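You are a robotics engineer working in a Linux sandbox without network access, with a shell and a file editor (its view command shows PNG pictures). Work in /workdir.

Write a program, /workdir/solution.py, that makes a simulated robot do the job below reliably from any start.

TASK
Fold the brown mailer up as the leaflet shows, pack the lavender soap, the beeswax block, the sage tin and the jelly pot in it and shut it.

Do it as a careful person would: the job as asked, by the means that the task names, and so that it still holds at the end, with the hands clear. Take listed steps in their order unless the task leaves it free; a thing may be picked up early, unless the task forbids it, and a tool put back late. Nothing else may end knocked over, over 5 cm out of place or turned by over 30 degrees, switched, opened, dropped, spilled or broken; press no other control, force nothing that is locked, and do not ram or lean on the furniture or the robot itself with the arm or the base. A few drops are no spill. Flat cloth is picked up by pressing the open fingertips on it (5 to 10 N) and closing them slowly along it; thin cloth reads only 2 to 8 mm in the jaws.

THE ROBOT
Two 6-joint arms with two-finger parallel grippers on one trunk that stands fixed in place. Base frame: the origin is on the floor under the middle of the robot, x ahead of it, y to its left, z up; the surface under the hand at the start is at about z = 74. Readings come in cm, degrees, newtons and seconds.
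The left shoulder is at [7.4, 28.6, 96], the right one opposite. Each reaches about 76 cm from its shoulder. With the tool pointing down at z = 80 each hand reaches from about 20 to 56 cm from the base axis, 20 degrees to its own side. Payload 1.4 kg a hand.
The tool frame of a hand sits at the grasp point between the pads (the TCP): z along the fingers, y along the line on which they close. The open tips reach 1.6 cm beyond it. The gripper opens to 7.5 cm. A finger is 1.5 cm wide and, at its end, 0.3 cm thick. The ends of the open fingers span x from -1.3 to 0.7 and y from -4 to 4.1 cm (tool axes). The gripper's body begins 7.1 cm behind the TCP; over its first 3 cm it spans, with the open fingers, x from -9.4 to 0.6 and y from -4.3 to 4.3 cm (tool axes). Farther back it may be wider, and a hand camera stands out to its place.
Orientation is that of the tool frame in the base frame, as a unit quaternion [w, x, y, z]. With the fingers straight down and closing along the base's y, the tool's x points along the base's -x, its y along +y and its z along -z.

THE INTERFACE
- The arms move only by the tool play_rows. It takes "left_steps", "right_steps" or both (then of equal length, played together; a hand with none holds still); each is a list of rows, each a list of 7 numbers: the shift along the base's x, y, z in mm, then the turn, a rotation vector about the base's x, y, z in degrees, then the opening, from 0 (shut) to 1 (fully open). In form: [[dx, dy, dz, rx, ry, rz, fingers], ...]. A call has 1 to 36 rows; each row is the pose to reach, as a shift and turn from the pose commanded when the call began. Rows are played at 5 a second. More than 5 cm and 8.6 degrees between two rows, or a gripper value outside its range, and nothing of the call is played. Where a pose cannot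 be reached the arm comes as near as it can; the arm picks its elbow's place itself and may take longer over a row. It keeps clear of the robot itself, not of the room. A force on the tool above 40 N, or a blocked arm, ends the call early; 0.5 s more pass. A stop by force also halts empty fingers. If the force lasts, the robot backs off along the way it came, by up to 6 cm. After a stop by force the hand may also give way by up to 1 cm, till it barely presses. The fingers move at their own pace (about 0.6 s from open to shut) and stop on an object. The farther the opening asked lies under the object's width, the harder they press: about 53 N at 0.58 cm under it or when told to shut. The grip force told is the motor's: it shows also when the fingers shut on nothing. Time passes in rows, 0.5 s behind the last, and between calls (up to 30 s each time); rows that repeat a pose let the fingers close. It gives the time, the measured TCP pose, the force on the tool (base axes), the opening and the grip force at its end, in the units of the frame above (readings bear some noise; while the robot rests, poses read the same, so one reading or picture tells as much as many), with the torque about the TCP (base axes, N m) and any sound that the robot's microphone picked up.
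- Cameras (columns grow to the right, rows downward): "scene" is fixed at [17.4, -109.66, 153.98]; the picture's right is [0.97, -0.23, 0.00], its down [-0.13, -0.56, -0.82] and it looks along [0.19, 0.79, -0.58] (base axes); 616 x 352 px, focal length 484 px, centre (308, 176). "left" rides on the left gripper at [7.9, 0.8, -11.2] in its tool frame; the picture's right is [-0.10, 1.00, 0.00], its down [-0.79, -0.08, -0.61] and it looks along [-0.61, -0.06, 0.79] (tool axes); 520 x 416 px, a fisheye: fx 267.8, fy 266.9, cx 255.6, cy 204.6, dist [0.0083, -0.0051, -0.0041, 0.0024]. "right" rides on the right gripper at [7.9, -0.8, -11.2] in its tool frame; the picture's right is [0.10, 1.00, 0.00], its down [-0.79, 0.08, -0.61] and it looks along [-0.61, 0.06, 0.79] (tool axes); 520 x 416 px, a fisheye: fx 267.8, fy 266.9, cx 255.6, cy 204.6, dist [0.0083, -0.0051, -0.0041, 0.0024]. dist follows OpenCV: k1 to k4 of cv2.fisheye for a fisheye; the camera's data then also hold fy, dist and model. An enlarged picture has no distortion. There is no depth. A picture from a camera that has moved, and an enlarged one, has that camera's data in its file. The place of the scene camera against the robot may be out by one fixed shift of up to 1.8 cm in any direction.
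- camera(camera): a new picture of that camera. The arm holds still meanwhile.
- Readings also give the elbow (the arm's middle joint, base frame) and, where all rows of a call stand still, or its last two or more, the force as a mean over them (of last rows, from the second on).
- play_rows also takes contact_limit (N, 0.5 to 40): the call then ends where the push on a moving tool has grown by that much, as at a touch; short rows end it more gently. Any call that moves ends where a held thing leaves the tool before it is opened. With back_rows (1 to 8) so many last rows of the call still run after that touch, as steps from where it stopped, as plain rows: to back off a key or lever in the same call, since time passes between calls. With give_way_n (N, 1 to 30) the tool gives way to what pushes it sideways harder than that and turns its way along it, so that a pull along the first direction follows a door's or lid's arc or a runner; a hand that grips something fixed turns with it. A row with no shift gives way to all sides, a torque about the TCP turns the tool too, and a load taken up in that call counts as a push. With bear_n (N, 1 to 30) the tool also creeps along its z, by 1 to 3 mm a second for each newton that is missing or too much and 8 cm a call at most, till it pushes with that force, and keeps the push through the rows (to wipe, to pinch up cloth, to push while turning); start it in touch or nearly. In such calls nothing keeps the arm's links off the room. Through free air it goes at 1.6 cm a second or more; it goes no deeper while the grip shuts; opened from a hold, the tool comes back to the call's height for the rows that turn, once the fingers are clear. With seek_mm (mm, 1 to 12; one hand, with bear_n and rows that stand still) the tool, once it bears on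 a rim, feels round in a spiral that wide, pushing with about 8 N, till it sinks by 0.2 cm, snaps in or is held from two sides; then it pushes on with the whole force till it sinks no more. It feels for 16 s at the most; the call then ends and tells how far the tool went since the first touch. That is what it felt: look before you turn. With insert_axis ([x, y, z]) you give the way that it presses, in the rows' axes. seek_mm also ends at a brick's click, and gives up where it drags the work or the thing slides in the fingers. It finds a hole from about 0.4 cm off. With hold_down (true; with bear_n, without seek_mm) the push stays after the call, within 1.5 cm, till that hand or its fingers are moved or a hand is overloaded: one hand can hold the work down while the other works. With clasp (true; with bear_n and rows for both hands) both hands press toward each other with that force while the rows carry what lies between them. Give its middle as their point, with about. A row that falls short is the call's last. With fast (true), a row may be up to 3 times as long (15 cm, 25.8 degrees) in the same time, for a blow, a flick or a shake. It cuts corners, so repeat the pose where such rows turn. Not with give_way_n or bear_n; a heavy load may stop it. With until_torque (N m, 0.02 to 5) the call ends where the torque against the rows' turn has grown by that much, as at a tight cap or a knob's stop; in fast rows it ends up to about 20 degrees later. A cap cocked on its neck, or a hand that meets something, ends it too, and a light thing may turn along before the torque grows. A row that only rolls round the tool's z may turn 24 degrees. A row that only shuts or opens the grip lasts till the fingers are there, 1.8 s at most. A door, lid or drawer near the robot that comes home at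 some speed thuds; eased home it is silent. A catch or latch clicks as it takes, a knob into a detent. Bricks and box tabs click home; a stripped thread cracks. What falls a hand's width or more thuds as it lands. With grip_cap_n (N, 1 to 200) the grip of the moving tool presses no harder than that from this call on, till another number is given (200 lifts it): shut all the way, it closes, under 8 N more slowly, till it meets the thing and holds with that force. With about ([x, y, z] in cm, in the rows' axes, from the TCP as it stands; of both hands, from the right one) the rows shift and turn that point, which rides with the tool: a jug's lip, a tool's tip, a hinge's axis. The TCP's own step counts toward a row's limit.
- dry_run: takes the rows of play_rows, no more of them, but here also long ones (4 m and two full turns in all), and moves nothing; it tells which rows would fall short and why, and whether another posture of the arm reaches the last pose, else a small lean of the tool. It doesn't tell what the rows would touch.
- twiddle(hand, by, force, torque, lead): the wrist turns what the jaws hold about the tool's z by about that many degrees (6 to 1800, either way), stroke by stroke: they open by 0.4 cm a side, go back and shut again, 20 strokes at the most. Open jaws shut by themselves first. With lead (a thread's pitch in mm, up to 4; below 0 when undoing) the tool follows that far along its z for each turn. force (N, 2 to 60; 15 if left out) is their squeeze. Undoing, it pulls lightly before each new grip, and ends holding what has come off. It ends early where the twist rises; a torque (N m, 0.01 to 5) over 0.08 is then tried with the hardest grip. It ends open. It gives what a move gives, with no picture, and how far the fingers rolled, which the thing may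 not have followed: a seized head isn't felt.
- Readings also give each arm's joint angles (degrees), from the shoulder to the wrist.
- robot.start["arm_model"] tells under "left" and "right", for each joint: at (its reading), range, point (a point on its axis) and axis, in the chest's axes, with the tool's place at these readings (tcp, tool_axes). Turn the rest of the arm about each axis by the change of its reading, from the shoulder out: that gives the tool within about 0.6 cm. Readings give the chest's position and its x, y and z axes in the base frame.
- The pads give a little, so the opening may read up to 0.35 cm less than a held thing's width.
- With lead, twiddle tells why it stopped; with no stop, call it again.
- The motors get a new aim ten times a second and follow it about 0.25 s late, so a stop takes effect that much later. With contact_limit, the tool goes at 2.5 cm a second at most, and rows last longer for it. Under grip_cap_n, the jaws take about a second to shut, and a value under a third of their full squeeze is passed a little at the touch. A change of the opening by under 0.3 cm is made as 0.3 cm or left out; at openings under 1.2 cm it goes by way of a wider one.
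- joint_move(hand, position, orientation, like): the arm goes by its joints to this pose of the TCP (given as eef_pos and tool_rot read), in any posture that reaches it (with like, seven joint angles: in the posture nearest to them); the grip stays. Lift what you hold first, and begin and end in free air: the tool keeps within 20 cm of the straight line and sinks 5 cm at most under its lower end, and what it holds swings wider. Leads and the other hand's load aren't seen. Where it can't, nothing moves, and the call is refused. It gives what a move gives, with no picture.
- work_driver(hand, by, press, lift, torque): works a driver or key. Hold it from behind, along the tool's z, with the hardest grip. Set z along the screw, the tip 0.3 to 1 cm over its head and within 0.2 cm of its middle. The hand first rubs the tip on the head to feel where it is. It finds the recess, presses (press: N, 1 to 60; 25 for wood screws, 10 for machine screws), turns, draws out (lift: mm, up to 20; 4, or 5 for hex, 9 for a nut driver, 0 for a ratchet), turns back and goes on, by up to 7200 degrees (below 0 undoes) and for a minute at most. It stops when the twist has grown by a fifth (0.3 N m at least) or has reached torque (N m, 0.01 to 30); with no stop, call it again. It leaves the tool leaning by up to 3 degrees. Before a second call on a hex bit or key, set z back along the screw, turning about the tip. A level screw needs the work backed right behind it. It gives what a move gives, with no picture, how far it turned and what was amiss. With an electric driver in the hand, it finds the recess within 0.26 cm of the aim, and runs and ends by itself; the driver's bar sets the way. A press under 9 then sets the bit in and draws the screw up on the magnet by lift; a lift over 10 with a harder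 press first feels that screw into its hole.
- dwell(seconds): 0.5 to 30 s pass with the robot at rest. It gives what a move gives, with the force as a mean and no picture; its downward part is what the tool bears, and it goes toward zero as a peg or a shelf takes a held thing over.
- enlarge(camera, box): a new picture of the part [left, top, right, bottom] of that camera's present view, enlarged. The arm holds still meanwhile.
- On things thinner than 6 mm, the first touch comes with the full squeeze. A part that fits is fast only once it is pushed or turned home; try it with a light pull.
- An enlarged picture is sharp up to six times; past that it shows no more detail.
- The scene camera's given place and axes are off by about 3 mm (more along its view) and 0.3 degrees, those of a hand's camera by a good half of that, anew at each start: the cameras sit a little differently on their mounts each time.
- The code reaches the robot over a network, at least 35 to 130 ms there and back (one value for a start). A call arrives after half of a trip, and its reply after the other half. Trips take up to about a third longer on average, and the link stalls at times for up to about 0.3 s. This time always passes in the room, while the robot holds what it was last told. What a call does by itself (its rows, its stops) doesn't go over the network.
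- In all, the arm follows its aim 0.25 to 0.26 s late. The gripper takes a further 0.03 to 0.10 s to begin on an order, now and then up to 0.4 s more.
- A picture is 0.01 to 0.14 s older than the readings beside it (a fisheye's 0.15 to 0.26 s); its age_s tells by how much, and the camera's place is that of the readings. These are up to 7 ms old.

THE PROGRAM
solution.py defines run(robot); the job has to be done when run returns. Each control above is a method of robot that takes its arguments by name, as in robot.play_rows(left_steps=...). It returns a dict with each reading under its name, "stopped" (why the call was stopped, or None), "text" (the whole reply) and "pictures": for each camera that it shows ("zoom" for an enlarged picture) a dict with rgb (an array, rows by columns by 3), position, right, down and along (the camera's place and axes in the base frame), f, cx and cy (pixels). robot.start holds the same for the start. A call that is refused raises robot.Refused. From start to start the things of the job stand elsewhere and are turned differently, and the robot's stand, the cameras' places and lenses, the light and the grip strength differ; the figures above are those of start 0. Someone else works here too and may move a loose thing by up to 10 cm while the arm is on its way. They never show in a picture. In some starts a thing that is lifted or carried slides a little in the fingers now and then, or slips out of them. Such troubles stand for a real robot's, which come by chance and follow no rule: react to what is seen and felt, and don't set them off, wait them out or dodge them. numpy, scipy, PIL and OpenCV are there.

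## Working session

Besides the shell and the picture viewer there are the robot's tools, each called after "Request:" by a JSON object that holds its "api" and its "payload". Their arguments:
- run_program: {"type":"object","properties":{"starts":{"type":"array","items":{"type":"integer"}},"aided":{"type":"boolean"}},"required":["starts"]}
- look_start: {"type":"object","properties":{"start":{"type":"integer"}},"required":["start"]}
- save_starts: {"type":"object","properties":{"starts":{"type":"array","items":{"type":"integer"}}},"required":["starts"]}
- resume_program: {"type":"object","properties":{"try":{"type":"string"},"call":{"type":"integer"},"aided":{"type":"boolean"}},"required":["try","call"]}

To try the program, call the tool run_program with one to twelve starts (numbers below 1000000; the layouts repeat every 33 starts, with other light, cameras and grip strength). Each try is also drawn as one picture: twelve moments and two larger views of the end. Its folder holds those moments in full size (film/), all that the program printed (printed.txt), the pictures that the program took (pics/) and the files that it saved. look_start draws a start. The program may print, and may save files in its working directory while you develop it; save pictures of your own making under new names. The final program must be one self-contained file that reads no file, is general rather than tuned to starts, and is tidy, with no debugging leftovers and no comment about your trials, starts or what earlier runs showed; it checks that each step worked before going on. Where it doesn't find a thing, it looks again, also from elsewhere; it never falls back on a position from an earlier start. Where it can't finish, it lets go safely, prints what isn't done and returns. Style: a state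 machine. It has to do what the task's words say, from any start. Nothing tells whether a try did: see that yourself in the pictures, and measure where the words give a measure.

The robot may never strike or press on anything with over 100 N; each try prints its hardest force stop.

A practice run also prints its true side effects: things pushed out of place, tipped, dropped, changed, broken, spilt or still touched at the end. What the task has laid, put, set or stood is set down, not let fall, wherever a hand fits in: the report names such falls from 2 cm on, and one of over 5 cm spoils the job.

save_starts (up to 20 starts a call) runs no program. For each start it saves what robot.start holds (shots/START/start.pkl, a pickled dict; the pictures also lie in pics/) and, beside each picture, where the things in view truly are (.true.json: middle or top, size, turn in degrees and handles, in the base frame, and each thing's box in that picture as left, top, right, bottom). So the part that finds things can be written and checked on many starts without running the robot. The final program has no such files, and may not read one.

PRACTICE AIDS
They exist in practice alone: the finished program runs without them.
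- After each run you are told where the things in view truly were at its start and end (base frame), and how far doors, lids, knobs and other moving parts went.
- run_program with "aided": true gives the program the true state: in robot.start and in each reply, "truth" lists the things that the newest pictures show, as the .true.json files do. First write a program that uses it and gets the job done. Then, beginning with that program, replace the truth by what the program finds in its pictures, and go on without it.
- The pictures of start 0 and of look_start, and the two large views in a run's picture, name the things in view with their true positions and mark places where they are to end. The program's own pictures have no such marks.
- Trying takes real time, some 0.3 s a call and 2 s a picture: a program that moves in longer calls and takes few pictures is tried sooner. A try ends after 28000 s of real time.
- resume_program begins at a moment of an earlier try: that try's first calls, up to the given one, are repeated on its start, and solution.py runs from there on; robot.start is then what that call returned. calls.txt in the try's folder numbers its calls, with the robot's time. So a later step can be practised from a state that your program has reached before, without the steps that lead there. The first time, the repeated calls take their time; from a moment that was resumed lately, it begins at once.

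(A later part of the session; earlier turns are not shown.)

```bash
cd /workdir/dev; cat src/e_body.py src/g_things.py
```

```text
# ---------------------------------------------------------------- moving the arms

OPEN = 7.5
TIP = 1.6


class Trouble(Exception):
    """A step did not go as it should."""


class Way:
    """A pose for a tool to pass, with its opening (None: as before) and the force (N) that its tip is to exert."""

    def __init__(self, T, grip=None, push=(0, 0, 0)):
        self.T, self.grip, self.push = T, grip, np.array(push, float)

    def carried(self, frame):
        return Way(frame @ self.T, self.grip, frame[:3, :3] @ self.push)


def ways(path):
    return [w if isinstance(w, Way) else Way(w) for w in (path if isinstance(path, list) else [path])]


class Arm:
    def __init__(self, side, chain, reply):
        self.side, self.chain = side, chain
        self.read(reply)
        self.rest()
        self.grip = min(self.width, OPEN)

    def read(self, reply):
        self.read_pose = read_pose(reply, self.side)
        self.q, _ = self.chain.solve(self.read_pose, np.array(reply[self.side + '_joint angles'], float)[self.chain.used])
        self.width = reply[self.side + '_width']
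        self.force = np.array(reply[self.side + '_force'], float)

    def rest(self):
        self.command, self.aim, self.lead, self.push = self.read_pose, self.q.copy(), np.zeros(6), np.zeros(3)
        self.arrivals = 0

    def braced(self, Q, push):
        """The joint angles to ask for, so that the soft joints stand at Q while the tip pushes."""
        R, p, points, axes = self.chain.forward_many(np.atleast_2d(Q))
        torque = np.cross(axes, (p + TIP * R[:, :, 2])[:, None] - points) @ push / 100
        return Q + np.degrees(torque / JOINT_STIFFNESS)

    def commanded(self, aim, lead, push):
        q = self.braced(aim, push)[0] + lead
        return self.chain.forward(np.clip(q, self.chain.range[:, 0] + 2.5, self.chain.range[:, 1] - 2.5))[0]

    def arrived(self):
        """After a long move through free air: works off any standing offset between command and reading."""
        self.arrivals += 1
        due = self.chain.forward(self.aim - 0.15 * self.lead)[0]
        distance, angle = gap(due, self.read_pose)
        share = max(0.8 / self.arrivals, 0.25) * min(1.0, 2.0 / (distance + 0.01), 6.0 / (angle + 0.01))
        got = blend(due, self.read_pose, share)
        self.command = pose(self.command[:3, :3] @ due[:3, :3].T @ got[:3, :3], self.command[:3, 3] + got[:3, 3] - due[:3, 3])


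class Body:
    """The two arms, moved by where their tools truly are."""

    def __init__(self, robot):
        self.robot = robot
        chains = make_chains(robot.start)
        self.arms = {side: Arm(side, chains[side], robot.start) for side in SIDES}
        self.belief = Belief(chains)

    def tool(self, side):
        return self.belief.tool(side, self.arms[side].q)

    def aimed(self, side):
        return self.belief.tool(side, self.arms[side].aim)

    def take(self, reply):
        for side, arm in self.arms.items():
            before = arm.q
            arm.read(reply)
            self.belief.joints_moved(side, arm.q - before)
        self.reply = reply

    def play(self, plans, **options):
        """Plays rows of (joint aim, lead against friction, push, opening) for one or both arms."""
        for first in range(0, len(next(iter(plans.values()))), 36):
            steps, asked = {}, {}
            for side, plan in plans.items():
                arm = self.arms[side]
                asked[side] = [(arm.commanded(*row[:3]), *row) for row in plan[first:first + 36]]
                steps[side + '_steps'] = [[*(10 * (T[:3, 3] - arm.command[:3, 3])).tolist(),
                                           *np.degrees(rotvec(T[:3, :3] @ arm.command[:3, :3].T)).tolist(),
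                                           float(np.clip(grip / OPEN, 0, 1))] for T, _, _, _, grip in asked[side]]
            reply = self.robot.play_rows(**steps, **options)
            self.take(reply)
            short = dict(re.findall(r'(left|right) hand out of reach.*?row (\d+)', reply['text']))
            last = min(map(int, short.values()), default=0) - 1
            for side in plans:
                arm = self.arms[side]
                arm.command, arm.aim, arm.lead, arm.push, arm.grip = asked[side][last]
                if reply['stopped'] or side in short:
                    arm.rest()
            if reply['stopped'] or short:
                return False
        return True

    def move(self, paths, speed=2.5, hold=0, ramp=3.0, leading=0.85, **options):
        """Takes the tools along their ways (base frame), the two in step; speed is in cm a row."""
        paths = {side: [Way(self.aimed(side), self.arms[side].grip, self.arms[side].push)] + ways(path) for side, path in paths.items()}
        legs = max(len(path) for path in paths.values()) - 1
        counts = np.ones(legs, int)
        for path in paths.values():
            path += [path[-1]] * (legs + 1 - len(path))
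            for i, (a, b) in enumerate(zip(path, path[1:])):
                distance, angle = gap(a.T, b.T)
                strain = np.linalg.norm(b.push - a.push)
                counts[i] = max(counts[i], 1 + int(max(distance / speed, angle / min(6.0, 4 * speed)) + strain / ramp))
        plans = {side: [] for side in paths}
        for side, path in paths.items():
            arm = self.arms[side]
            q, lead, grip = arm.aim, arm.lead, arm.grip
            for a, b, count in zip(path, path[1:], counts):
                before, grip = grip, grip if b.grip is None else b.grip
                for s in np.arange(1, count + 1) / count:
                    aim, room = self.belief.joints_for(side, blend(a.T, b.T, s), q)
                    if room < 1.0:
                        raise Trouble(f'the {side} hand cannot reach {np.round(b.T[:3, 3], 1)}')
                    lead = np.clip(lead + np.clip(3 * (aim - q), -0.6, 0.6), -leading * JOINT_FRICTION, leading * JOINT_FRICTION)
                    q = aim
                    plans[side].append((q, lead, a.push + s * (b.push - a.push), before + s * (grip - before)))
            plans[side] += [plans[side][-1]] * hold
        return self.play(plans, **options)

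    def follow(self, side, path, grip):
        """Takes one arm through these postures."""
        arm = self.arms[side]
        plan, lead = [], arm.lead
        for a, b in zip(path, path[1:]):
            poses = [arm.chain.forward(a + s * (b - a))[0] for s in np.linspace(0, 1, 9)]
            distance, angle = 8 * np.max([gap(A, B) for A, B in zip(poses, poses[1:])], axis=0)
            count = 1 + int(max(distance / 2.6, angle / 6.0))
            for s in np.arange(1, count + 1) / count:
                lead = np.clip(lead + np.clip(3 * (b - a) / count, -0.6, 0.6), -0.85 * JOINT_FRICTION, 0.85 * JOINT_FRICTION)
                plan.append((a + s * (b - a), lead, np.zeros(3)))
            if len(path) > 2:
                plan.append(plan[-1])
        grips = np.linspace(arm.grip, grip, len(plan) + 1)[1:]
        done = self.play({side: [(*row, g) for row, g in zip(plan, grips)]})
        if done and len(plan) > 5:
            arm.arrived()
        return done

    def settle(self, sides, within=0.12, tries=3):
        """Works off what joint friction has left between aim and reading; in free air only."""
        for _ in range(tries):
            plans = {}
            for side in sides:
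                arm = self.arms[side]
                distance, angle = gap(self.tool(side), self.aimed(side))
                if distance > within or angle > 10 * within:
                    miss = arm.aim - arm.q
                    pull = arm.lead + miss
                    back = (miss * pull < 0.25 * JOINT_FRICTION * np.abs(miss)) & (np.abs(miss) > 0.15)
                    lead = np.where(back, np.sign(miss) * 0.7 * JOINT_FRICTION, arm.lead + 0.9 * miss)
                    plans[side] = [(arm.aim, np.clip(lead, -2.5 * JOINT_FRICTION, 2.5 * JOINT_FRICTION), arm.push, arm.grip)]
            if not plans:
                return
            self.play(plans)

    def felt(self, side, height):
        """The lowest corner of the fingertips rests on something of this height."""
        arm = self.arms[side]
        corners = apply(self.tool(side), [(x, y * (arm.width / 2 + t), TIP) for x in (-0.6, 0.6) for y in (-1, 1) for t in (0, 0.3)])
        lowest = corners[corners[:, 2].argmin()]
        miss = height - lowest[2]
        if abs(miss) < 1.0:
            self.belief = self.belief.measured(self.belief.arm_jacobian(side, arm.q, lowest)[2], miss, 0.05)
        return miss

    def shoot(self, side):
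        view = View(self.robot.camera(camera=side)['pictures'][side])
        arm = self.arms[side]
        return dict(side=side, view=view, q=arm.q.copy(), mount=inverse(arm.read_pose) @ view.read_pose, width=arm.width)

    def look(self, side):
        shot = self.shoot(side)
        self.belief, support = observe(self.belief, shot)
        return support


# ---------------------------------------------------------------- the goods

class Thing:
    """One of the goods. Its frame lies in the middle of its underside, x along its length."""

    def __init__(self, name, size, round_):
        self.name, self.size, self.round = name, np.array(size), round_
        self.pose, self.packed = None, False
        if round_:
            rim = np.array([heading(a) for a in range(0, 360, 15)]) * size[0] / 2
        else:
            rim = np.array([np.array([x, y, 0]) * self.size / 2 for s in np.linspace(-1, 1, 11) for t in (-1, 1) for x, y in ((s, t), (t, s))])
        self.shell = np.vstack([rim + z * Z for z in np.linspace(0.3, size[2], 5)] + [rim * k + size[2] * Z for k in (0.3, 0.65)])

    def points(self):
        return apply(self.pose, self.shell)

    def held(self, lean):
        """The tool's pose (own frame) as it holds the thing by its sides, the fingers leaning like this."""
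        along = leaning(0, lean)
        tip = self.size[2] / 2 * Z + 0.7 * along
        tip[2] = max(tip[2], 0.5 + 0.6 * abs(along[0]))
        return hand(tip, along, -X)

    def load(self, lean):
        """Balls (tool frame) that fill it as it is held."""
        radius = self.size[2] / 2 + 0.3
        reach = np.maximum(self.size[:2] / 2 - 0.7 * radius, 0)
        centres = [(x * reach[0], y * reach[1], self.size[2] / 2) for x in (-1, 0, 1) for y in (-1, 1)]
        return np.c_[apply(inverse(self.held(lean)), centres), np.full(6, radius)]

    def settings(self):
        """The ways in which it can be taken up or set down, turned and a little tilted, and how bad each is."""
        yaws = range(0, 360, 15 if self.round else 180)
        tilts = [(X, 0)] + [(X, a * s) for a in (6, 12, 17) for s in (1, -1)] + [(Y, 8), (Y, -8)]
        poses = [pose(turn(Z, yaw) @ turn(axis, tilt), abs(np.radians(tilt)) * (self.size[1::-1] @ axis[:2]) / 2 * Z)
                 for yaw in yaws for axis, tilt in tilts]
        return np.array(poses), np.array([(tilt / 20) ** 2 for _ in yaws for _, tilt in tilts])


def make_things():
    return [Thing('jelly pot', (4.3, 4.3, 3.9), True), Thing('sage tin', (4.9, 4.9, 2.4), True),
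            Thing('lavender soap', (7.0, 4.4, 2.4), False), Thing('beeswax block', (6.4, 3.2, 2.0), False)]
```

```bash
cd /workdir/dev; cat src/f_plan.py
```

```text
# ---------------------------------------------------------------- keeping clear of things

PLATE_FRONT, PLATE_TOP = 15.0, 90.5
BLADE = ((1.2, -0.5, 0.4), (0.0, -1.5, 0.55), (-1.5, -2.8, 1.0), (-3.0, -4.0, 1.5), (-4.4, -5.4, 2.1), (-5.6, -8.2, 2.3))


def hand_balls(width):
    """Balls (x, y, z, radius; tool frame) that fill the hand, the fingers first."""
    fingers = [(x, s * min(width / 2 + t / 2, 4.3 - t / 2), z, max(t / 2, 0.3))
               for z, far, t in BLADE for s in (1, -1)
               for x in np.linspace(0.65 - max(t / 2, 0.3), far, 2 + int(-far / 1.8))]
    body = [(x, y, -7.55, 1.25) for x in (-8.3, -5.7, -3.1, -0.5) for y in (-3.2, -1.1, 1.1, 3.2)]
    wrist = [(-4.45, 0, z, 3.2) for z in (-11.0, -14.5, -18.0)]
    camera = [(7.9, 0, -11.2, 2.2), (4.5, 0, -11.3, 1.0), (2.5, 0, -11.3, 1.0), (0, 0, -11.3, 1.5)]
    return np.array(fingers + body + wrist + camera), len(fingers)


def arm_balls(belief, side, Q, width, load=None):
    """Centres (postures, balls, 3) and radii of the balls that fill hand and forearm."""
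    joints, foot, tip = belief.errors(side)
    R, p, points, axes = belief.chains[side].forward_many(np.atleast_2d(Q) + joints)
    balls, _ = hand_balls(width)
    if load is not None:
        balls = np.vstack([balls, load])
    s = np.linspace(0, 1, 6)[None, :, None]
    centres = np.concatenate([np.einsum('nij,mj->nmi', R, balls[:, :3] + tip) + p[:, None],
                              points[:, 2:3] * (1 - s) + points[:, 3:4] * s,
                              points[:, 4:5] + np.array([0.0, 3.8])[:, None] * axes[:, 4:5]], axis=1) + foot
    return centres, np.r_[balls[:, 3], 6.5, 6.5, 6.0, 5.2, 4.4, 4.4, 3.8, 4.3]


def room_needed(width, count):
    """Room (cm) that each of an arm's balls should keep from the things; none for the fingertips."""
    balls, _ = hand_balls(width)
    away = np.hypot(balls[:, 0], TIP - balls[:, 2])
    return np.r_[np.where(away < 2.0, 0.0, np.minimum(0.13 * away, 1.3)), np.full(count - len(balls), 1.5)]


def penalty(ratio):
    """Small where there is more room than needed (ratio 1), steep where there is none."""
    return np.exp(np.minimum(3 * (0.5 - ratio), 8))


def make_panel_points(step=0.7):
    grid = np.stack(np.meshgrid(np.arange(-13, 31, step), np.arange(-24, 24, step)), -1).reshape(-1, 2)
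    points = {}
    for i, name in enumerate(NAMES):
        inner = grid[inside_outline(PANELS[name][3], grid)]
        points[name] = np.vstack([np.c_[inner, np.full(len(inner), CARD / 2)], EDGE_PLACE[EDGE_PANEL == i]])
    return points


PANEL_POINTS = make_panel_points()


def mailer_points(box, angles, names=NAMES):
    poses = panel_poses(angles)
    return np.vstack([apply(box @ poses[name], PANEL_POINTS[name]) for name in names])


def room_to_plate(centres, radii):
    beyond = np.maximum(centres[..., [0, 2]] - (PLATE_FRONT, PLATE_TOP), 0)
    return (np.linalg.norm(beyond, axis=-1) - radii).min(axis=-1)


def room_between(centres, radii, others):
    """Per posture, the room between its balls and other balls (x, y, z, radius)."""
    room = np.full(len(centres), 50.0)
    for k in np.flatnonzero(radii > 0.5) if len(others) else ():
        room = np.minimum(room, (cdist(centres[:, k], others[:, :3]) - others[:, 3]).min(axis=1) - radii[k])
    return room


class Route:
    """Finds a way in joint space that keeps one arm off the table, the robot and a cloud of points."""

    def __init__(self, belief, side, width, cloud, other, load=None):
        self.belief, self.side, self.width, self.load = belief, side, width, load
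        self.tree, self.other = cKDTree(cloud), other
        self.range = belief.chains[side].range + (6, -6)
        self.random = np.random.default_rng(0)

    def room(self, Q):
        """Per posture: room (cm) to the things, the table, the robot's plate and the other arm."""
        centres, radii = arm_balls(self.belief, self.side, Q, self.width, self.load)
        things = (self.tree.query(centres, distance_upper_bound=12.0)[0] - radii).min(axis=1)
        table = (centres[..., 2] - radii).min(axis=1) - TABLE
        return np.c_[things, table, room_to_plate(centres, radii), room_between(centres, radii, self.other)]

    def free(self, a, b):
        count = 2 + int(np.abs(b - a) @ (0.9, 0.9, 0.8, 0.5, 0.4, 0.25) / 1.2)
        Q = a + np.linspace(0, 1, count)[:, None] * (b - a)
        need = np.tile((2.2, 2.0, 1.0, 3.5), (count, 1))
        for end, room in self.ends:
            away = np.abs(Q - end) @ (0.7, 0.7, 0.6, 0.4, 0.3, 0.15)
            need = np.minimum(need, room - 0.25 + 0.12 * np.maximum(away[:, None] - 3, 0))
        return (self.room(Q[::4]) >= need[::4]).all() and (self.room(Q) >= need).all()

    def find(self, start, goal):
        self.ends = list(zip((start, goal), self.room(np.array([start, goal]))))
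        if self.free(start, goal):
            return [start, goal]
        trees = [[[start]], [[goal]]]
        for attempt in range(700):
            mine, theirs = trees[attempt % 2], trees[1 - attempt % 2]
            spread = np.array([14, 14, 16, 18, 18, 20]) * min(0.4 + attempt / 60, 2.0)
            aim = start + self.random.random() * (goal - start) + spread * self.random.normal(size=6)
            aim = np.clip(aim, *self.range.T)
            branch = min(mine, key=lambda path: np.abs(path[-1] - aim).sum())
            reach = np.abs(aim - branch[-1]).max()
            aim = branch[-1] + (aim - branch[-1]) * min(1.0, self.random.uniform(4, 40) / reach)
            if not self.free(branch[-1], aim):
                continue
            mine.append(branch + [aim])
            for path in sorted(theirs, key=lambda path: np.abs(path[-1] - aim).sum())[:2]:
                if self.free(aim, path[-1]):
                    whole = mine[-1] + path[::-1]
                    return self.shortened(whole if attempt % 2 == 0 else whole[::-1])
        return None

    def shortened(self, path):
        for _ in range(2):
            path = [a + s * (b - a) for a, b in zip(path, path[1:]) for s in (0, 0.5)] + [path[-1]]
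            short, i = [path[0]], 0
            while i < len(path) - 1:
                i = next((j for j in range(len(path) - 1, i + 1, -1) if self.free(path[i], path[j])), i + 1)
                short.append(path[i])
            path = short
        return path


# ---------------------------------------------------------------- choosing how a hand stands

AWKWARD = 3.0
NOTHING = np.zeros((0, 4))


def hand(tip, along, back):
    """Tool pose with the fingers' ends at tip, pointing along, the camera's side towards back."""
    z = unit(along)
    x = unit(np.asarray(back, float) - z * np.dot(back, z))
    return pose(np.array([x, np.cross(z, x), z]).T, np.asarray(tip, float) - TIP * z)


def pad(tip, along, back, push, width):
    """The same for the open finger whose inner face leads in the direction of push."""
    T = hand(tip, along, back)
    return T @ pose(p=np.sign(T[:3, 1] @ push) * width / 2 * Y)


def drawn_back(T, distance):
    return T @ pose(p=-distance * Z)


def leaning(towards, degrees):
    """Finger direction: down, leaning by degrees towards a heading."""
    return heading(towards) * np.sin(np.radians(degrees)) - Z * np.cos(np.radians(degrees))


def slanting(ahead, left):
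    """Finger direction: down, leaning by these degrees towards x and towards y."""
    return unit([np.tan(np.radians(ahead)), np.tan(np.radians(left)), -1])


def make_attitudes():
    """Turns of a hand: fingers down or leaning by up to 70 degrees, rolled in steps of 20."""
    return np.array([turn(heading(towards + 90), -lean) @ turn(Z, back) @ np.diag([1.0, -1, -1])
                     for lean in range(0, 71, 10)
                     for towards in np.linspace(0, 360, max(1, round(36 * np.sin(np.radians(lean)))), endpoint=False)
                     for back in range(0, 360, 20)])


ATTITUDES = make_attitudes()


def touching(point, towards, attitudes=ATTITUDES):
    """Poses, one for each attitude, in which the shut fingertips touch this point as they push towards a direction."""
    poses = np.tile(np.eye(4), (len(attitudes), 1, 1))
    proud = np.abs(towards @ attitudes[:, :, :2]) @ (0.6, 0.3)
    poses[:, :3, :3] = attitudes
    poses[:, :3, 3] = point - proud[:, None] * towards - TIP * attitudes[:, :, 2]
    return poses


class Station:
    """Poses (mailer frame) among which a hand is to choose at one point of its way. folds: the fold angles that
    will have changed by then; spare: the panels that the hand is to touch there."""

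    def __init__(self, poses, grip=0.0, push=(0, 0, 0), folds=None, spare=(), dislike=0.0):
        self.poses, self.grip, self.push = np.array(poses), grip, np.array(push, float)
        self.folds, self.spare, self.dislike = folds or {}, spare, dislike + np.zeros(len(poses))

    def way(self, i):
        return Way(self.poses[i], self.grip, self.push)


class Course:
    """The pose that a hand has chosen at each of its stations, and the greatest awkwardness among them."""

    def __init__(self, side, stations, picks, cost):
        self.side, self.stations, self.picks, self.cost = side, stations, picks, cost
        self.ways = [station.way(i) for station, i in zip(stations, picks)]


class Planner(Body):
    """Chooses poses and routes that keep clear of the mailer, the other things and the robot."""

    def __init__(self, robot):
        super().__init__(robot)
        self.cloud = np.array([[200.0, 0, 0]])

    def balls(self, side, Q=None, width=None):
        arm = self.arms[side]
        Q = np.vstack([arm.q, arm.braced(arm.aim, arm.push)]) if Q is None else Q
        centres, radii = arm_balls(self.belief, side, Q, arm.width if width is None else width)
        balls = np.c_[centres.reshape(-1, 3), np.tile(radii, len(centres))]
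        return balls[balls[:, 3] > 0.5]

    def swept(self, course):
        """Balls that fill the room which an arm takes up along its course."""
        box, balls = self.belief.box, []
        for way in course.ways:
            q = self.belief.postures(course.side, box @ way.T[None])[0]
            balls.append(self.balls(course.side, np.vstack([q, self.arms[course.side].braced(q, box[:3, :3] @ way.push)]), way.grip))
        balls = np.vstack(balls)
        return balls[np.unique(np.round(balls * (1, 1, 1, 10)), axis=0, return_index=True)[1]]

    def mailer(self, folds=None, spare=()):
        return mailer_points(self.belief.box, {**self.belief.angles, **(folds or {})}, [name for name in NAMES if name not in spare])

    def awkwardness(self, side, station, others=NOTHING, cloud=NOTHING[:, :3], wanted=True):
        """For each pose of a station, a cost that grows as it nears the joints' ends, the things, the robot or other balls."""
        arm, box = self.arms[side], self.belief.box
        Q, room = self.belief.postures(side, box @ station.poses)
        braced = arm.braced(Q, box[:3, :3] @ station.push)
        room = np.minimum(room, arm.chain.room(braced) + 2)
        total = np.full(len(Q), np.inf)
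        i = np.flatnonzero((room > 3) & np.isfinite(station.dislike) & wanted)
        if not len(i):
            return total
        centres, radii = arm_balls(self.belief, side, Q[i], station.grip)
        need = room_needed(station.grip, len(radii))
        k = need > 0
        card = cKDTree(np.vstack([self.mailer(station.folds, station.spare), cloud])).query(centres[:, k], distance_upper_bound=9.0)[0]
        free = np.minimum(card - CARD / 2, centres[:, k, 2] - TABLE) - radii[k]
        cost = penalty(room[i] / 14) + penalty((free / need[k]).min(axis=1)) + station.dislike[i]
        keep = cost < max(cost.min(), AWKWARD) + 2
        i, cost, centres = i[keep], cost[keep], centres[keep]
        free = cKDTree(self.cloud).query(centres, distance_upper_bound=9.0)[0] - radii
        both = np.concatenate([centres, arm_balls(self.belief, side, braced[i], station.grip)[0]], axis=1), np.r_[radii, radii]
        total[i] = (cost + penalty((free / np.maximum(need, 0.4)).min(axis=1))
                    + penalty((room_between(*both, others) - 1.5) / 3) + penalty((room_to_plate(*both) - 1) / 2))
        return total

    def plan_rigid(self, side, stations, **surroundings):
        """The course that takes the same pose of each station, with the least awkwardness."""
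        costs = []
        for station in stations:
            costs.append(self.awkwardness(side, station, wanted=np.isfinite(costs[-1]) if costs else True, **surroundings))
        best = int(np.argmin(np.mean(costs, axis=0) + np.max(costs, axis=0)))
        return Course(side, stations, [best] * len(stations), max(cost[best] for cost in costs))

    def plan_supple(self, side, stations, **surroundings):
        """The course with the least awkwardness and turning in all."""
        costs = [self.awkwardness(side, station, **surroundings) for station in stations]
        usable = [np.argsort(cost)[:max(1, min(500, np.isfinite(cost).sum()))] for cost in costs]
        quats = [Rot.from_matrix(station.poses[i, :3, :3]).as_quat() for station, i in zip(stations, usable)]
        total, came = costs[0][usable[0]], []
        for k in range(1, len(stations)):
            turned = 2 * np.degrees(np.arccos(np.minimum(np.abs(quats[k - 1] @ quats[k].T), 1)))
            paths = total[:, None] + (turned / 32) ** 2 + np.maximum(turned - 35, 0)
            came.append(paths.argmin(axis=0))
            total = paths.min(axis=0) + costs[k][usable[k]]
        chain = [int(total.argmin())]
        for step in reversed(came):
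            chain.insert(0, step[chain[0]])
        picks = [i[k] for i, k in zip(usable, chain)]
        return Course(side, stations, picks, max(total.min() / len(stations), *(cost[i] for cost, i in zip(costs, picks))))

    def posture(self, side, T):
        q, room = self.belief.joints_for(side, T, None)
        if room < 1.0:
            raise Trouble(f'the {side} hand cannot reach {np.round(T[:3, 3], 1)}')
        return q

    def route(self, side, way, load=None):
        """Postures that take one tool through free air to a pose (base frame); None if no way is found."""
        arm = self.arms[side]
        width = max(arm.grip if way.grip is None else way.grip, arm.width)
        route = Route(self.belief, side, width, np.vstack([self.cloud, self.mailer()]), self.balls(OTHER[side]), load)
        return route.find(arm.aim, self.posture(side, way.T))
```

```bash
cd /workdir/dev; cat src/h_skills.py
```

```text
# ---------------------------------------------------------------- skills of the hands

SUFFIX = {'left': 'L', 'right': 'R'}
MOMENT = {'front': 31, 'back': 31, 'lid': 28, 'tuck': 26, 'fron': 9, 'wing': 17}
UPRIGHT = ATTITUDES[ATTITUDES[:, 2, 2] < -0.85]
FLOOR_SPOTS = [(u, v, CARD) for u in (-2.5, 0, 2.5) for v in (-6, -3, 0, 3, 6)]


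def spot_on(angles, panel, spot):
    """A point on a panel's outer face, and the direction of the push that folds it."""
    T = panel_poses(angles)[panel]
    return apply(T, [*spot, 0]), T[:3, 2]


def crease_of(angles, name):
    T = panel_poses(angles)[name]
    return apply(T, PANELS[name][1]), T[:3, :3] @ PANELS[name][2]


def pinching(spot, directions):
    """Poses (flat blank's frame) that pinch the card at a spot, the fingers pointing in these directions."""
    return np.array([hand(np.r_[spot, CARD / 2] + TIP * heading(a), heading(a), heading(a + b)) for a in directions for b in (90, -90)])


def stages(first, last, step):
    return np.linspace(first, last, 2 + int(abs(last - first) / step))


class Hands(Planner):
    """What the hands can do to the mailer and the goods. Poses are in the mailer's frame."""

    def __init__(self, robot):
        super().__init__(robot)
        self.holder = None
        self.most = dict.fromkeys(NAMES, 0.0)
        self.keep = 0.66

    def here(self, side):
        return inverse(self.belief.box) @ self.tool(side)

    def meant(self, side):
        return inverse(self.belief.box) @ self.aimed(side)

    def tip(self, side):
        return apply(self.here(side), TIP * Z)

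    def go(self, paths, **options):
        return self.move({side: [way.carried(self.belief.box) for way in ways(path)] for side, path in paths.items()}, **options)

    def grip(self, sides, width, **options):
        self.go({side: Way(self.meant(side), width) for side in sides}, hold=3, **options)

    def bring(self, side, way, load=None):
        """Takes a hand to a pose through free air; the other hand makes room if it is idle."""
        way, other = way.carried(self.belief.box), OTHER[side]
        idle = other != self.holder
        centres, radii = arm_balls(self.belief, side, self.posture(side, way.T), OPEN)
        if idle and room_between(centres, radii, self.balls(other))[0] < 5:
            self.retire(other)
        path = self.route(side, way, load)
        if path is None and idle:
            self.retire(other)
            path = self.route(side, way, load)
        if path is None or not self.follow(side, path, self.arms[side].grip if way.grip is None else way.grip):
            raise Trouble(f'no free way for the {side} hand to {np.round(way.T[:3, 3], 1)}')

    def retire(self, side):
        s = SIGN[side]
        way = Way(hand((31, 29 * s, TABLE + 21), leaning(-50 * s, 28), heading(150 * s)))
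        if gap(way.T, self.aimed(side))[0] > 1:
            path = self.route(side, way)
            if path is None or not self.follow(side, path, self.arms[side].grip):
                raise Trouble(f'the {side} hand cannot get out of the way')

    def withdraw(self, sides, distance):
        """Draws the fingers back along their length, as far as the arms reach."""
        paths = {}
        for side in sides:
            poses = np.array([drawn_back(self.aimed(side), d) for d in np.linspace(distance, 0, 10)])
            paths[side] = poses[np.argmax(self.belief.postures(side, poses)[1] > 4)]
        self.move(paths, speed=1.5)

    def approach(self, course):
        self.bring(course.side, course.ways[0])
        self.settle([course.side])
        self.belief.nudged(0.15, 0.5)
        self.watch(course.side)

    def watch(self, side):
        return self.look(side)

    # holding the mailer down

    def plan_hold(self, course, spots, force):
        """How the other hand can press on one of these spots, clear of a course; no stations if it does so already."""
        side = OTHER[course.side]
        moving = np.vstack([self.mailer(station.folds)[::2] for station in course.stations[::2] + course.stations[-1:]])
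        surroundings = dict(others=self.swept(course), cloud=moving)
        if self.holder == side and cdist([self.tip(side)], spots).min() < 2.2:
            cost = self.awkwardness(side, Station([self.meant(side)], push=-force * Z), **surroundings)[0]
            if cost < 1.2:
                return Course(side, [], [], cost)
        poses = np.vstack([touching(np.array(spot), -Z, UPRIGHT) for spot in spots])
        stations = [Station(poses, push=-force * Z, dislike=3 * (1 + poses[:, 2, 2])), Station(shifted(poses, 3 * Z))]
        return self.plan_rigid(side, stations, **surroundings)

    def hold(self, course, force):
        if not course.stations:
            return
        side, (down, above) = course.side, course.ways
        self.let_go()
        self.bring(side, above)
        self.settle([side], 0.3)
        self.watch(side)
        self.go({side: Way(shifted(down.T, -0.1 * Z), None, -4 * Z)}, speed=0.7)
        self.felt(side, apply(self.belief.box @ down.T, TIP * Z)[2] - np.abs(down.T[2, :2]) @ (0.6, 0.3))
        self.go({side: Way(self.here(side), None, -force * Z)})
        self.holder = side

    def let_go(self):
        if self.holder:
            side, self.holder = self.holder, None
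            self.go({side: [self.here(side), shifted(self.here(side), 3 * Z)]}, speed=1.2)

    def prepare(self, options, force=26):
        """Of several (planner of a course, spots to hold), takes one that both hands can do, and gets them there."""
        plans = []
        for planner, spots in options:
            course = planner()
            if course.cost < AWKWARD:
                hold = self.plan_hold(course, spots, force)
                plans.append((max(course.cost, hold.cost), course, hold))
                if plans[-1][0] < 1.0:
                    break
        cost, course, hold = min(plans, key=lambda plan: plan[0], default=(np.inf, None, None))
        if cost >= AWKWARD:
            raise Trouble('the hands find no room')
        self.hold(hold, force)
        self.approach(course)
        return course

    def shove(self, side, path, speed=1.0):
        """One hand pushes along its ways while the holder leans against the level part of the push."""
        paths = {side: path}
        if self.holder:
            T, down = self.meant(self.holder), self.arms[self.holder].push[2]
            paths[self.holder] = [Way(T, None, (*(-0.6 * way.push[:2]), down)) for way in path]
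        if not self.go(paths, speed=speed):
            raise Trouble(f'the {side} hand was stopped')

    # folding

    def rest_of(self, most):
        """The angle to which a crease springs back after it was held at this one."""
        return self.keep * max(most - 14, 0)

    def spring(self, crease, angle):
        """The moment (N cm) with which a crease resists at this angle."""
        full = 9 if 'ear' in crease else MOMENT[crease.rstrip('LR')]
        return full * max(0, angle - self.rest_of(max(angle, self.most[crease]))) / 58

    def finger_station(self, touch, folds, off=0.0, attitudes=ATTITUDES):
        """A fingertip on a spot, or off cm before it. touch: (crease that it works, panel, spot)."""
        crease, panel, spot = touch
        angles = {**self.belief.angles, **folds}
        point, towards = spot_on(angles, panel, spot)
        origin, axis = crease_of(angles, crease)
        force = 0 if off else self.spring(crease, angles[crease]) / np.linalg.norm(np.cross(axis, point - origin))
        askew = np.linalg.norm(np.cross(attitudes[:, :, 2], towards), axis=1)
        return Station(touching(point - off * towards, towards, attitudes), 0, force * towards, folds, dislike=(0.15 + 0.04 * force) * askew)

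    def plan_push(self, side, touch, marks, off=1.2, **surroundings):
        """A fingertip's course through these folds."""
        before = self.finger_station(touch, marks[0], off)
        stations = [Station(drawn_back(before.poses, 4.0), folds=marks[0]), before] + [self.finger_station(touch, folds) for folds in marks]
        course = self.plan_supple(side, stations, **surroundings)
        course.touch, course.marks = touch, marks
        return course

    def push_way(self, course, k, folds=None, off=0.0):
        """The way at mark k of a push (k need not be whole), by what is known now."""
        i = min(int(k), len(course.marks) - 2)
        attitude = blend(course.ways[i + 2].T, course.ways[i + 3].T, k - i)[None, :3, :3]
        return self.finger_station(course.touch, folds or course.marks[k], off, attitude).way(0)

    def bend(self, crease, touches, to, dwell=0, off=1.2):
        """Pushes a crease round to an angle with a fingertip. touches: (hand, panel, spot on it, spots to hold)."""
        angles = stages(self.belief.angles[crease], to, 24)
        course = self.prepare([(partial(self.plan_push, side, (crease, panel, spot), [{crease: a} for a in angles], off), holds)
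                               for side, panel, spot, holds in touches])
        side = course.side

        def way(angle, off=0.0):
            return self.push_way(course, np.interp(angle, angles, range(len(angles))), {crease: angle}, off)

        self.go({side: way(angles[0], off)}, speed=1.2)
        self.shove(side, [way(a) for a in stages(angles[0], to, 12)])
        aim = to
        for _ in range(3):
            folded = {**self.belief.angles, crease: to}
            point, towards = spot_on(folded, *course.touch[1:])
            origin, axis = crease_of(folded, crease)
            contact = self.tip(side) + np.abs(towards @ self.here(side)[:3, :2]) @ (0.6, 0.3) * towards
            got = to + angle_about(axis, point - origin, contact - origin)
            if got > to - 3:
                break
            aim += min(1.2 * (to - got), 12)
            self.shove(side, [way(aim)])
        if dwell:
            self.robot.dwell(seconds=dwell)
        self.most[crease] = max(self.most[crease], got - 2 - (0 if dwell else 0.12 * got))
        rest = min(self.rest_of(self.most[crease]), got)
        self.shove(side, [way(a) for a in stages(to, rest - 3, 12)[1:]] + [way(rest - 3, off)], speed=1.2)
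        self.withdraw([side], 4.5)
        self.belief.expect(crease, rest, 7)
        self.belief.nudged(0.3, 1)
        self.watch(side)

    def plan_twist(self, side, panel, spot, directions, steps, **surroundings):
        """A pinch on a panel that can stay as it is through these changes of the folds."""
        grips, angles = pinching(spot, directions), self.belief.angles
        first, last = panel_poses(angles)[panel] @ grips, panel_poses({**angles, **steps[-1]})[panel] @ grips
        stations = ([Station(drawn_back(first, 4.5), 3.0), Station(first, 3.0, spare=(panel,))]
                    + [Station(panel_poses({**angles, **folds})[panel] @ grips, CARD, folds=folds, spare=(panel,)) for folds in steps]
                    + [Station(drawn_back(last, 4.0), 2.0, folds=steps[-1], spare=(panel,))])
        course = self.plan_rigid(side, stations, **surroundings)
        course.panel, course.pinch = panel, grips[course.picks[0]]
        return course

    def twist(self, courses, steps, push=(0, 0, 0)):
        self.go({c.side: [Way(panel_poses({**self.belief.angles, **folds})[c.panel] @ c.pinch, None, push) for folds in steps]
                 for c in courses}, speed=1.2)

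    def seize(self, courses):
        for course in courses:
            self.approach(course)
        self.twist(courses, [{}])
        self.settle([course.side for course in courses], 0.2)
        self.grip([course.side for course in courses], 0)

    def release(self, courses):
        self.grip([course.side for course in courses], 2.0)
        self.withdraw([course.side for course in courses], 5.0)

    def plan_roll(self, side):
        """The inner finger leads the flap over the ears; the outer one then comes down outside, and the two squeeze."""
        s, (outer, top, inner) = SIGN[side], (name + SUFFIX[side] for name in ('outer', 'top', 'inner'))
        first, stations = self.belief.angles[outer], []
        for raised, rolled, lean, width, force, reach in (
                (first - 14, 4, 35, 0, 0, 8), (first - 8, 4, 35, 0, 0, 4.3), (60, 8, 32, 0, 1.5, 4.3), (88, 18, 28, 0, 3, 4.3),
                (90, 35, 22, 0, 4, 4.3), (90, 55, 15, 0, 4.5, 4.3), (90, 72, 8, 3, 5, 4.3), (90, 88, 0, 6.8, 5, 4.3),
                (90, 105, 0, 6.2, 4, 4.3), (90, 120, 0, 5, 4, 4.3), (90, 135, 0, 4.1, 4, 4.3), (90, 150, 0, 3.1, 4, 4.3),
                (90, 165, 0, 2.1, 2, 4.3), (90, 180, 0, 0.9, 0, 4.3)):
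            folds = {outer: raised, top: min(0.75 * rolled, 90), inner: rolled - min(0.75 * rolled, 90)}
            T = panel_poses(folds)[inner]
            push = force * (T[:3, 2] - s * T[:3, 1] * np.interp(raised + rolled, (150, 200), (0.4, 0)))
            poses = [pad(apply(T, (u, s * (16.81 + reach), -0.15)), slanting(ahead, -lean * s), -X, s * Y, width)
                     for u in (-1.5, -0.5, 0.5) for ahead in (16, 22, 28, 34, 40)]
            stations.append(Station(poses, width, push, folds, (outer, top, inner, 'frontear' + SUFFIX[side], 'backear' + SUFFIX[side])))
        return self.plan_rigid(side, stations)

    def roll(self, side):
        course = self.prepare([(lambda: self.plan_roll(side), FLOOR_SPOTS)])
        self.shove(side, course.ways[1:], speed=0.8)
        self.grip([side], 0.3)
        self.grip([side], 3.0)
        self.go({side: shifted(self.meant(side), 7.5 * Z)}, speed=1.5)
        for name in ('outer', 'top', 'inner'):
            self.belief.expect(name + SUFFIX[side], 90, 2.5)

    # shutting

    def between_hands(self):
        return apply(self.belief.box, [(u, 0, z) for u in range(-30, 20) for z in range(0, 50, 2)])

    def crease_wing(self, side):
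        wing = 'wing' + SUFFIX[side]
        self.bend(wing, [(side, wing, (u, 12.2 * SIGN[side]), FLOOR_SPOTS) for u in (17.5, 19.5)], 100, dwell=3)

    def plan_tuck(self):
        angles = self.belief.angles
        lid = 88 - angles['back'] - 8
        for to in (92, 86, 80):
            steps = [{'lid': lid, 'tuck': a} for a in (to / 3, to * 2 / 3, to)] + [{'tuck': 0.55 * to}]
            course = min((self.plan_twist(side, 'tuck', (27.6, 5.0 * SIGN[side]), SIGN[side] * np.arange(180, 260, 10), steps)
                          for side in SIDES), key=lambda course: course.cost)
            if course.cost < 1.5:
                break
        return course, lid, to

    def crease_tuck(self):
        course, lid, to = self.plan_tuck()
        self.seize([course])
        first = self.belief.angles
        self.twist([course], [{'lid': first['lid'] + min(2 * s, 1) * (lid - first['lid']), 'tuck': first['tuck'] + s * (to - first['tuck'])}
                              for s in np.linspace(0, 1, 8)], push=-4 * Z)
        self.robot.dwell(seconds=15)
        self.twist([course], [{'lid': lid, 'tuck': 0.8 * to}, {'tuck': 0.55 * to}])
        self.release([course])
        self.most['tuck'] = to - 4
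        self.belief.expect('tuck', self.rest_of(to - 4), 6)

    def plan_clasp(self):
        angles, courses = self.belief.angles, []
        for side in SIDES:
            wing = 'wing' + SUFFIX[side]
            marks = ([{wing: a} for a in (angles[wing], (angles[wing] + 100) / 2, 100)]
                     + [{wing: a, 'lid': lid} for a, lid in ((100, 14), (100, 28), (96, 40), (95, 52))])
            courses.append(self.plan_push(side, (wing, wing, (20.6, 12.3 * SIGN[side])), marks, cloud=self.between_hands()))
        return courses

    def lead_wings_in(self):
        """A fingertip on each wing holds it in, and the two draw the lid down till the side walls take the wings over."""
        courses = self.plan_clasp()
        for course in courses:
            self.approach(course)
        self.go({c.side: self.push_way(c, 0, off=1.2) for c in courses}, speed=1.2)
        self.go({c.side: [self.push_way(c, k) for k in range(3)] for c in courses}, speed=0.6)
        paths = {c.side: [self.push_way(c, k) for k in range(3, 7)] for c in courses}
        for path in paths.values():
            for way in path:
                way.push[2] -= 2.0
        self.go(paths, speed=0.6)
        self.robot.dwell(seconds=8)
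        self.go({c.side: self.push_way(c, 6, off=1.5) for c in courses}, speed=0.6)
        self.withdraw(SIDES, 4)
        self.belief.expect('lid', 46, 7)
        for name in ('wingL', 'wingR'):
            self.belief.expect(name, 88, 1.5)

    def plan_tuck_in(self, side):
        lid, tuck = self.belief.angles['lid'], self.belief.angles['tuck']
        marks = [{'lid': lid + s * (55 - lid), 'tuck': tuck + s * (116 - tuck)} for s in np.linspace(0, 1, 5)]
        marks += [{'lid': a, 'tuck': b} for a, b in ((61, 117), (66, 115), (70, 110))]
        return self.plan_push(side, ('tuck', 'tuck', (27.6, 1.5 * SIGN[side])), marks)

    def lid_root(self):
        return [tuple(spot_on(self.belief.angles, 'lid', (13.7, v))[0]) for v in (-5, -2.5, 0, 2.5, 5)]

    # the goods

    def plan_setting(self, side, thing, lean, places, width, heights):
        """How a hand is to stand at a thing that lies at one of these places, and above it."""
        settings, dislike = thing.settings()
        poses = (np.array(places)[:, None] @ settings @ thing.held(lean)).reshape(-1, 4, 4)
        return self.plan_rigid(side, [Station(poses, width, dislike=np.tile(dislike, len(places)))]
                               + [Station(shifted(poses, z * Z), width) for z in heights])

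    def plan_take(self, side, thing, lean):
        return self.plan_setting(side, thing, lean, [inverse(self.belief.box) @ thing.pose], min(thing.size[1] + 2.6, OPEN), (4,))

    def plan_put(self, side, thing, lean, places):
        return self.plan_setting(side, thing, lean, places, thing.size[1] + 0.7, (3.5, 7.2))

    def plan_carry(self, thing, places):
        """The hand and the lean of its fingers with which a thing gets to one of these places best, and the cost."""
        best = np.inf, None, None
        for side in sorted(SIDES, key=lambda side: -SIGN[side] * thing.pose[1, 3]):
            for lean in (25, 35, 15, 45, 0):
                take = self.plan_take(side, thing, lean).cost
                if take < min(best[0], AWKWARD):
                    put = self.plan_put(side, thing, lean, places).cost
                    best = min(best, (max(take, put) + 0.3 * min(take, put), side, lean), key=lambda plan: plan[0])
                if best[0] < 0.7:
                    return best
        return best

    def take_up(self, side, thing, lean):
        down, above = self.plan_take(side, thing, lean).ways
        self.bring(side, above)
        self.settle([side])
        self.go({side: down}, speed=1.2)
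        self.settle([side], 0.2)
        self.grip([side], 0, grip_cap_n=25)
        self.go({side: shifted(down.T, 3 * Z)}, speed=1.2)

    def set_down(self, side, thing, lean, places):
        down, _, above = self.plan_put(side, thing, lean, places).ways
        self.bring(side, Way(above.T), load=thing.load(lean))
        self.settle([side])
        self.watch(side)
        self.go({side: shifted(down.T, 1.0 * Z)}, speed=1.2)
        self.settle([side])
        self.go({side: shifted(down.T, -0.15 * Z)}, speed=0.5)
        self.grip([side], down.grip)
        thing.pose = self.tool(side) @ inverse(thing.held(lean))
        self.go({side: above}, speed=1.2, grip_cap_n=200)
```

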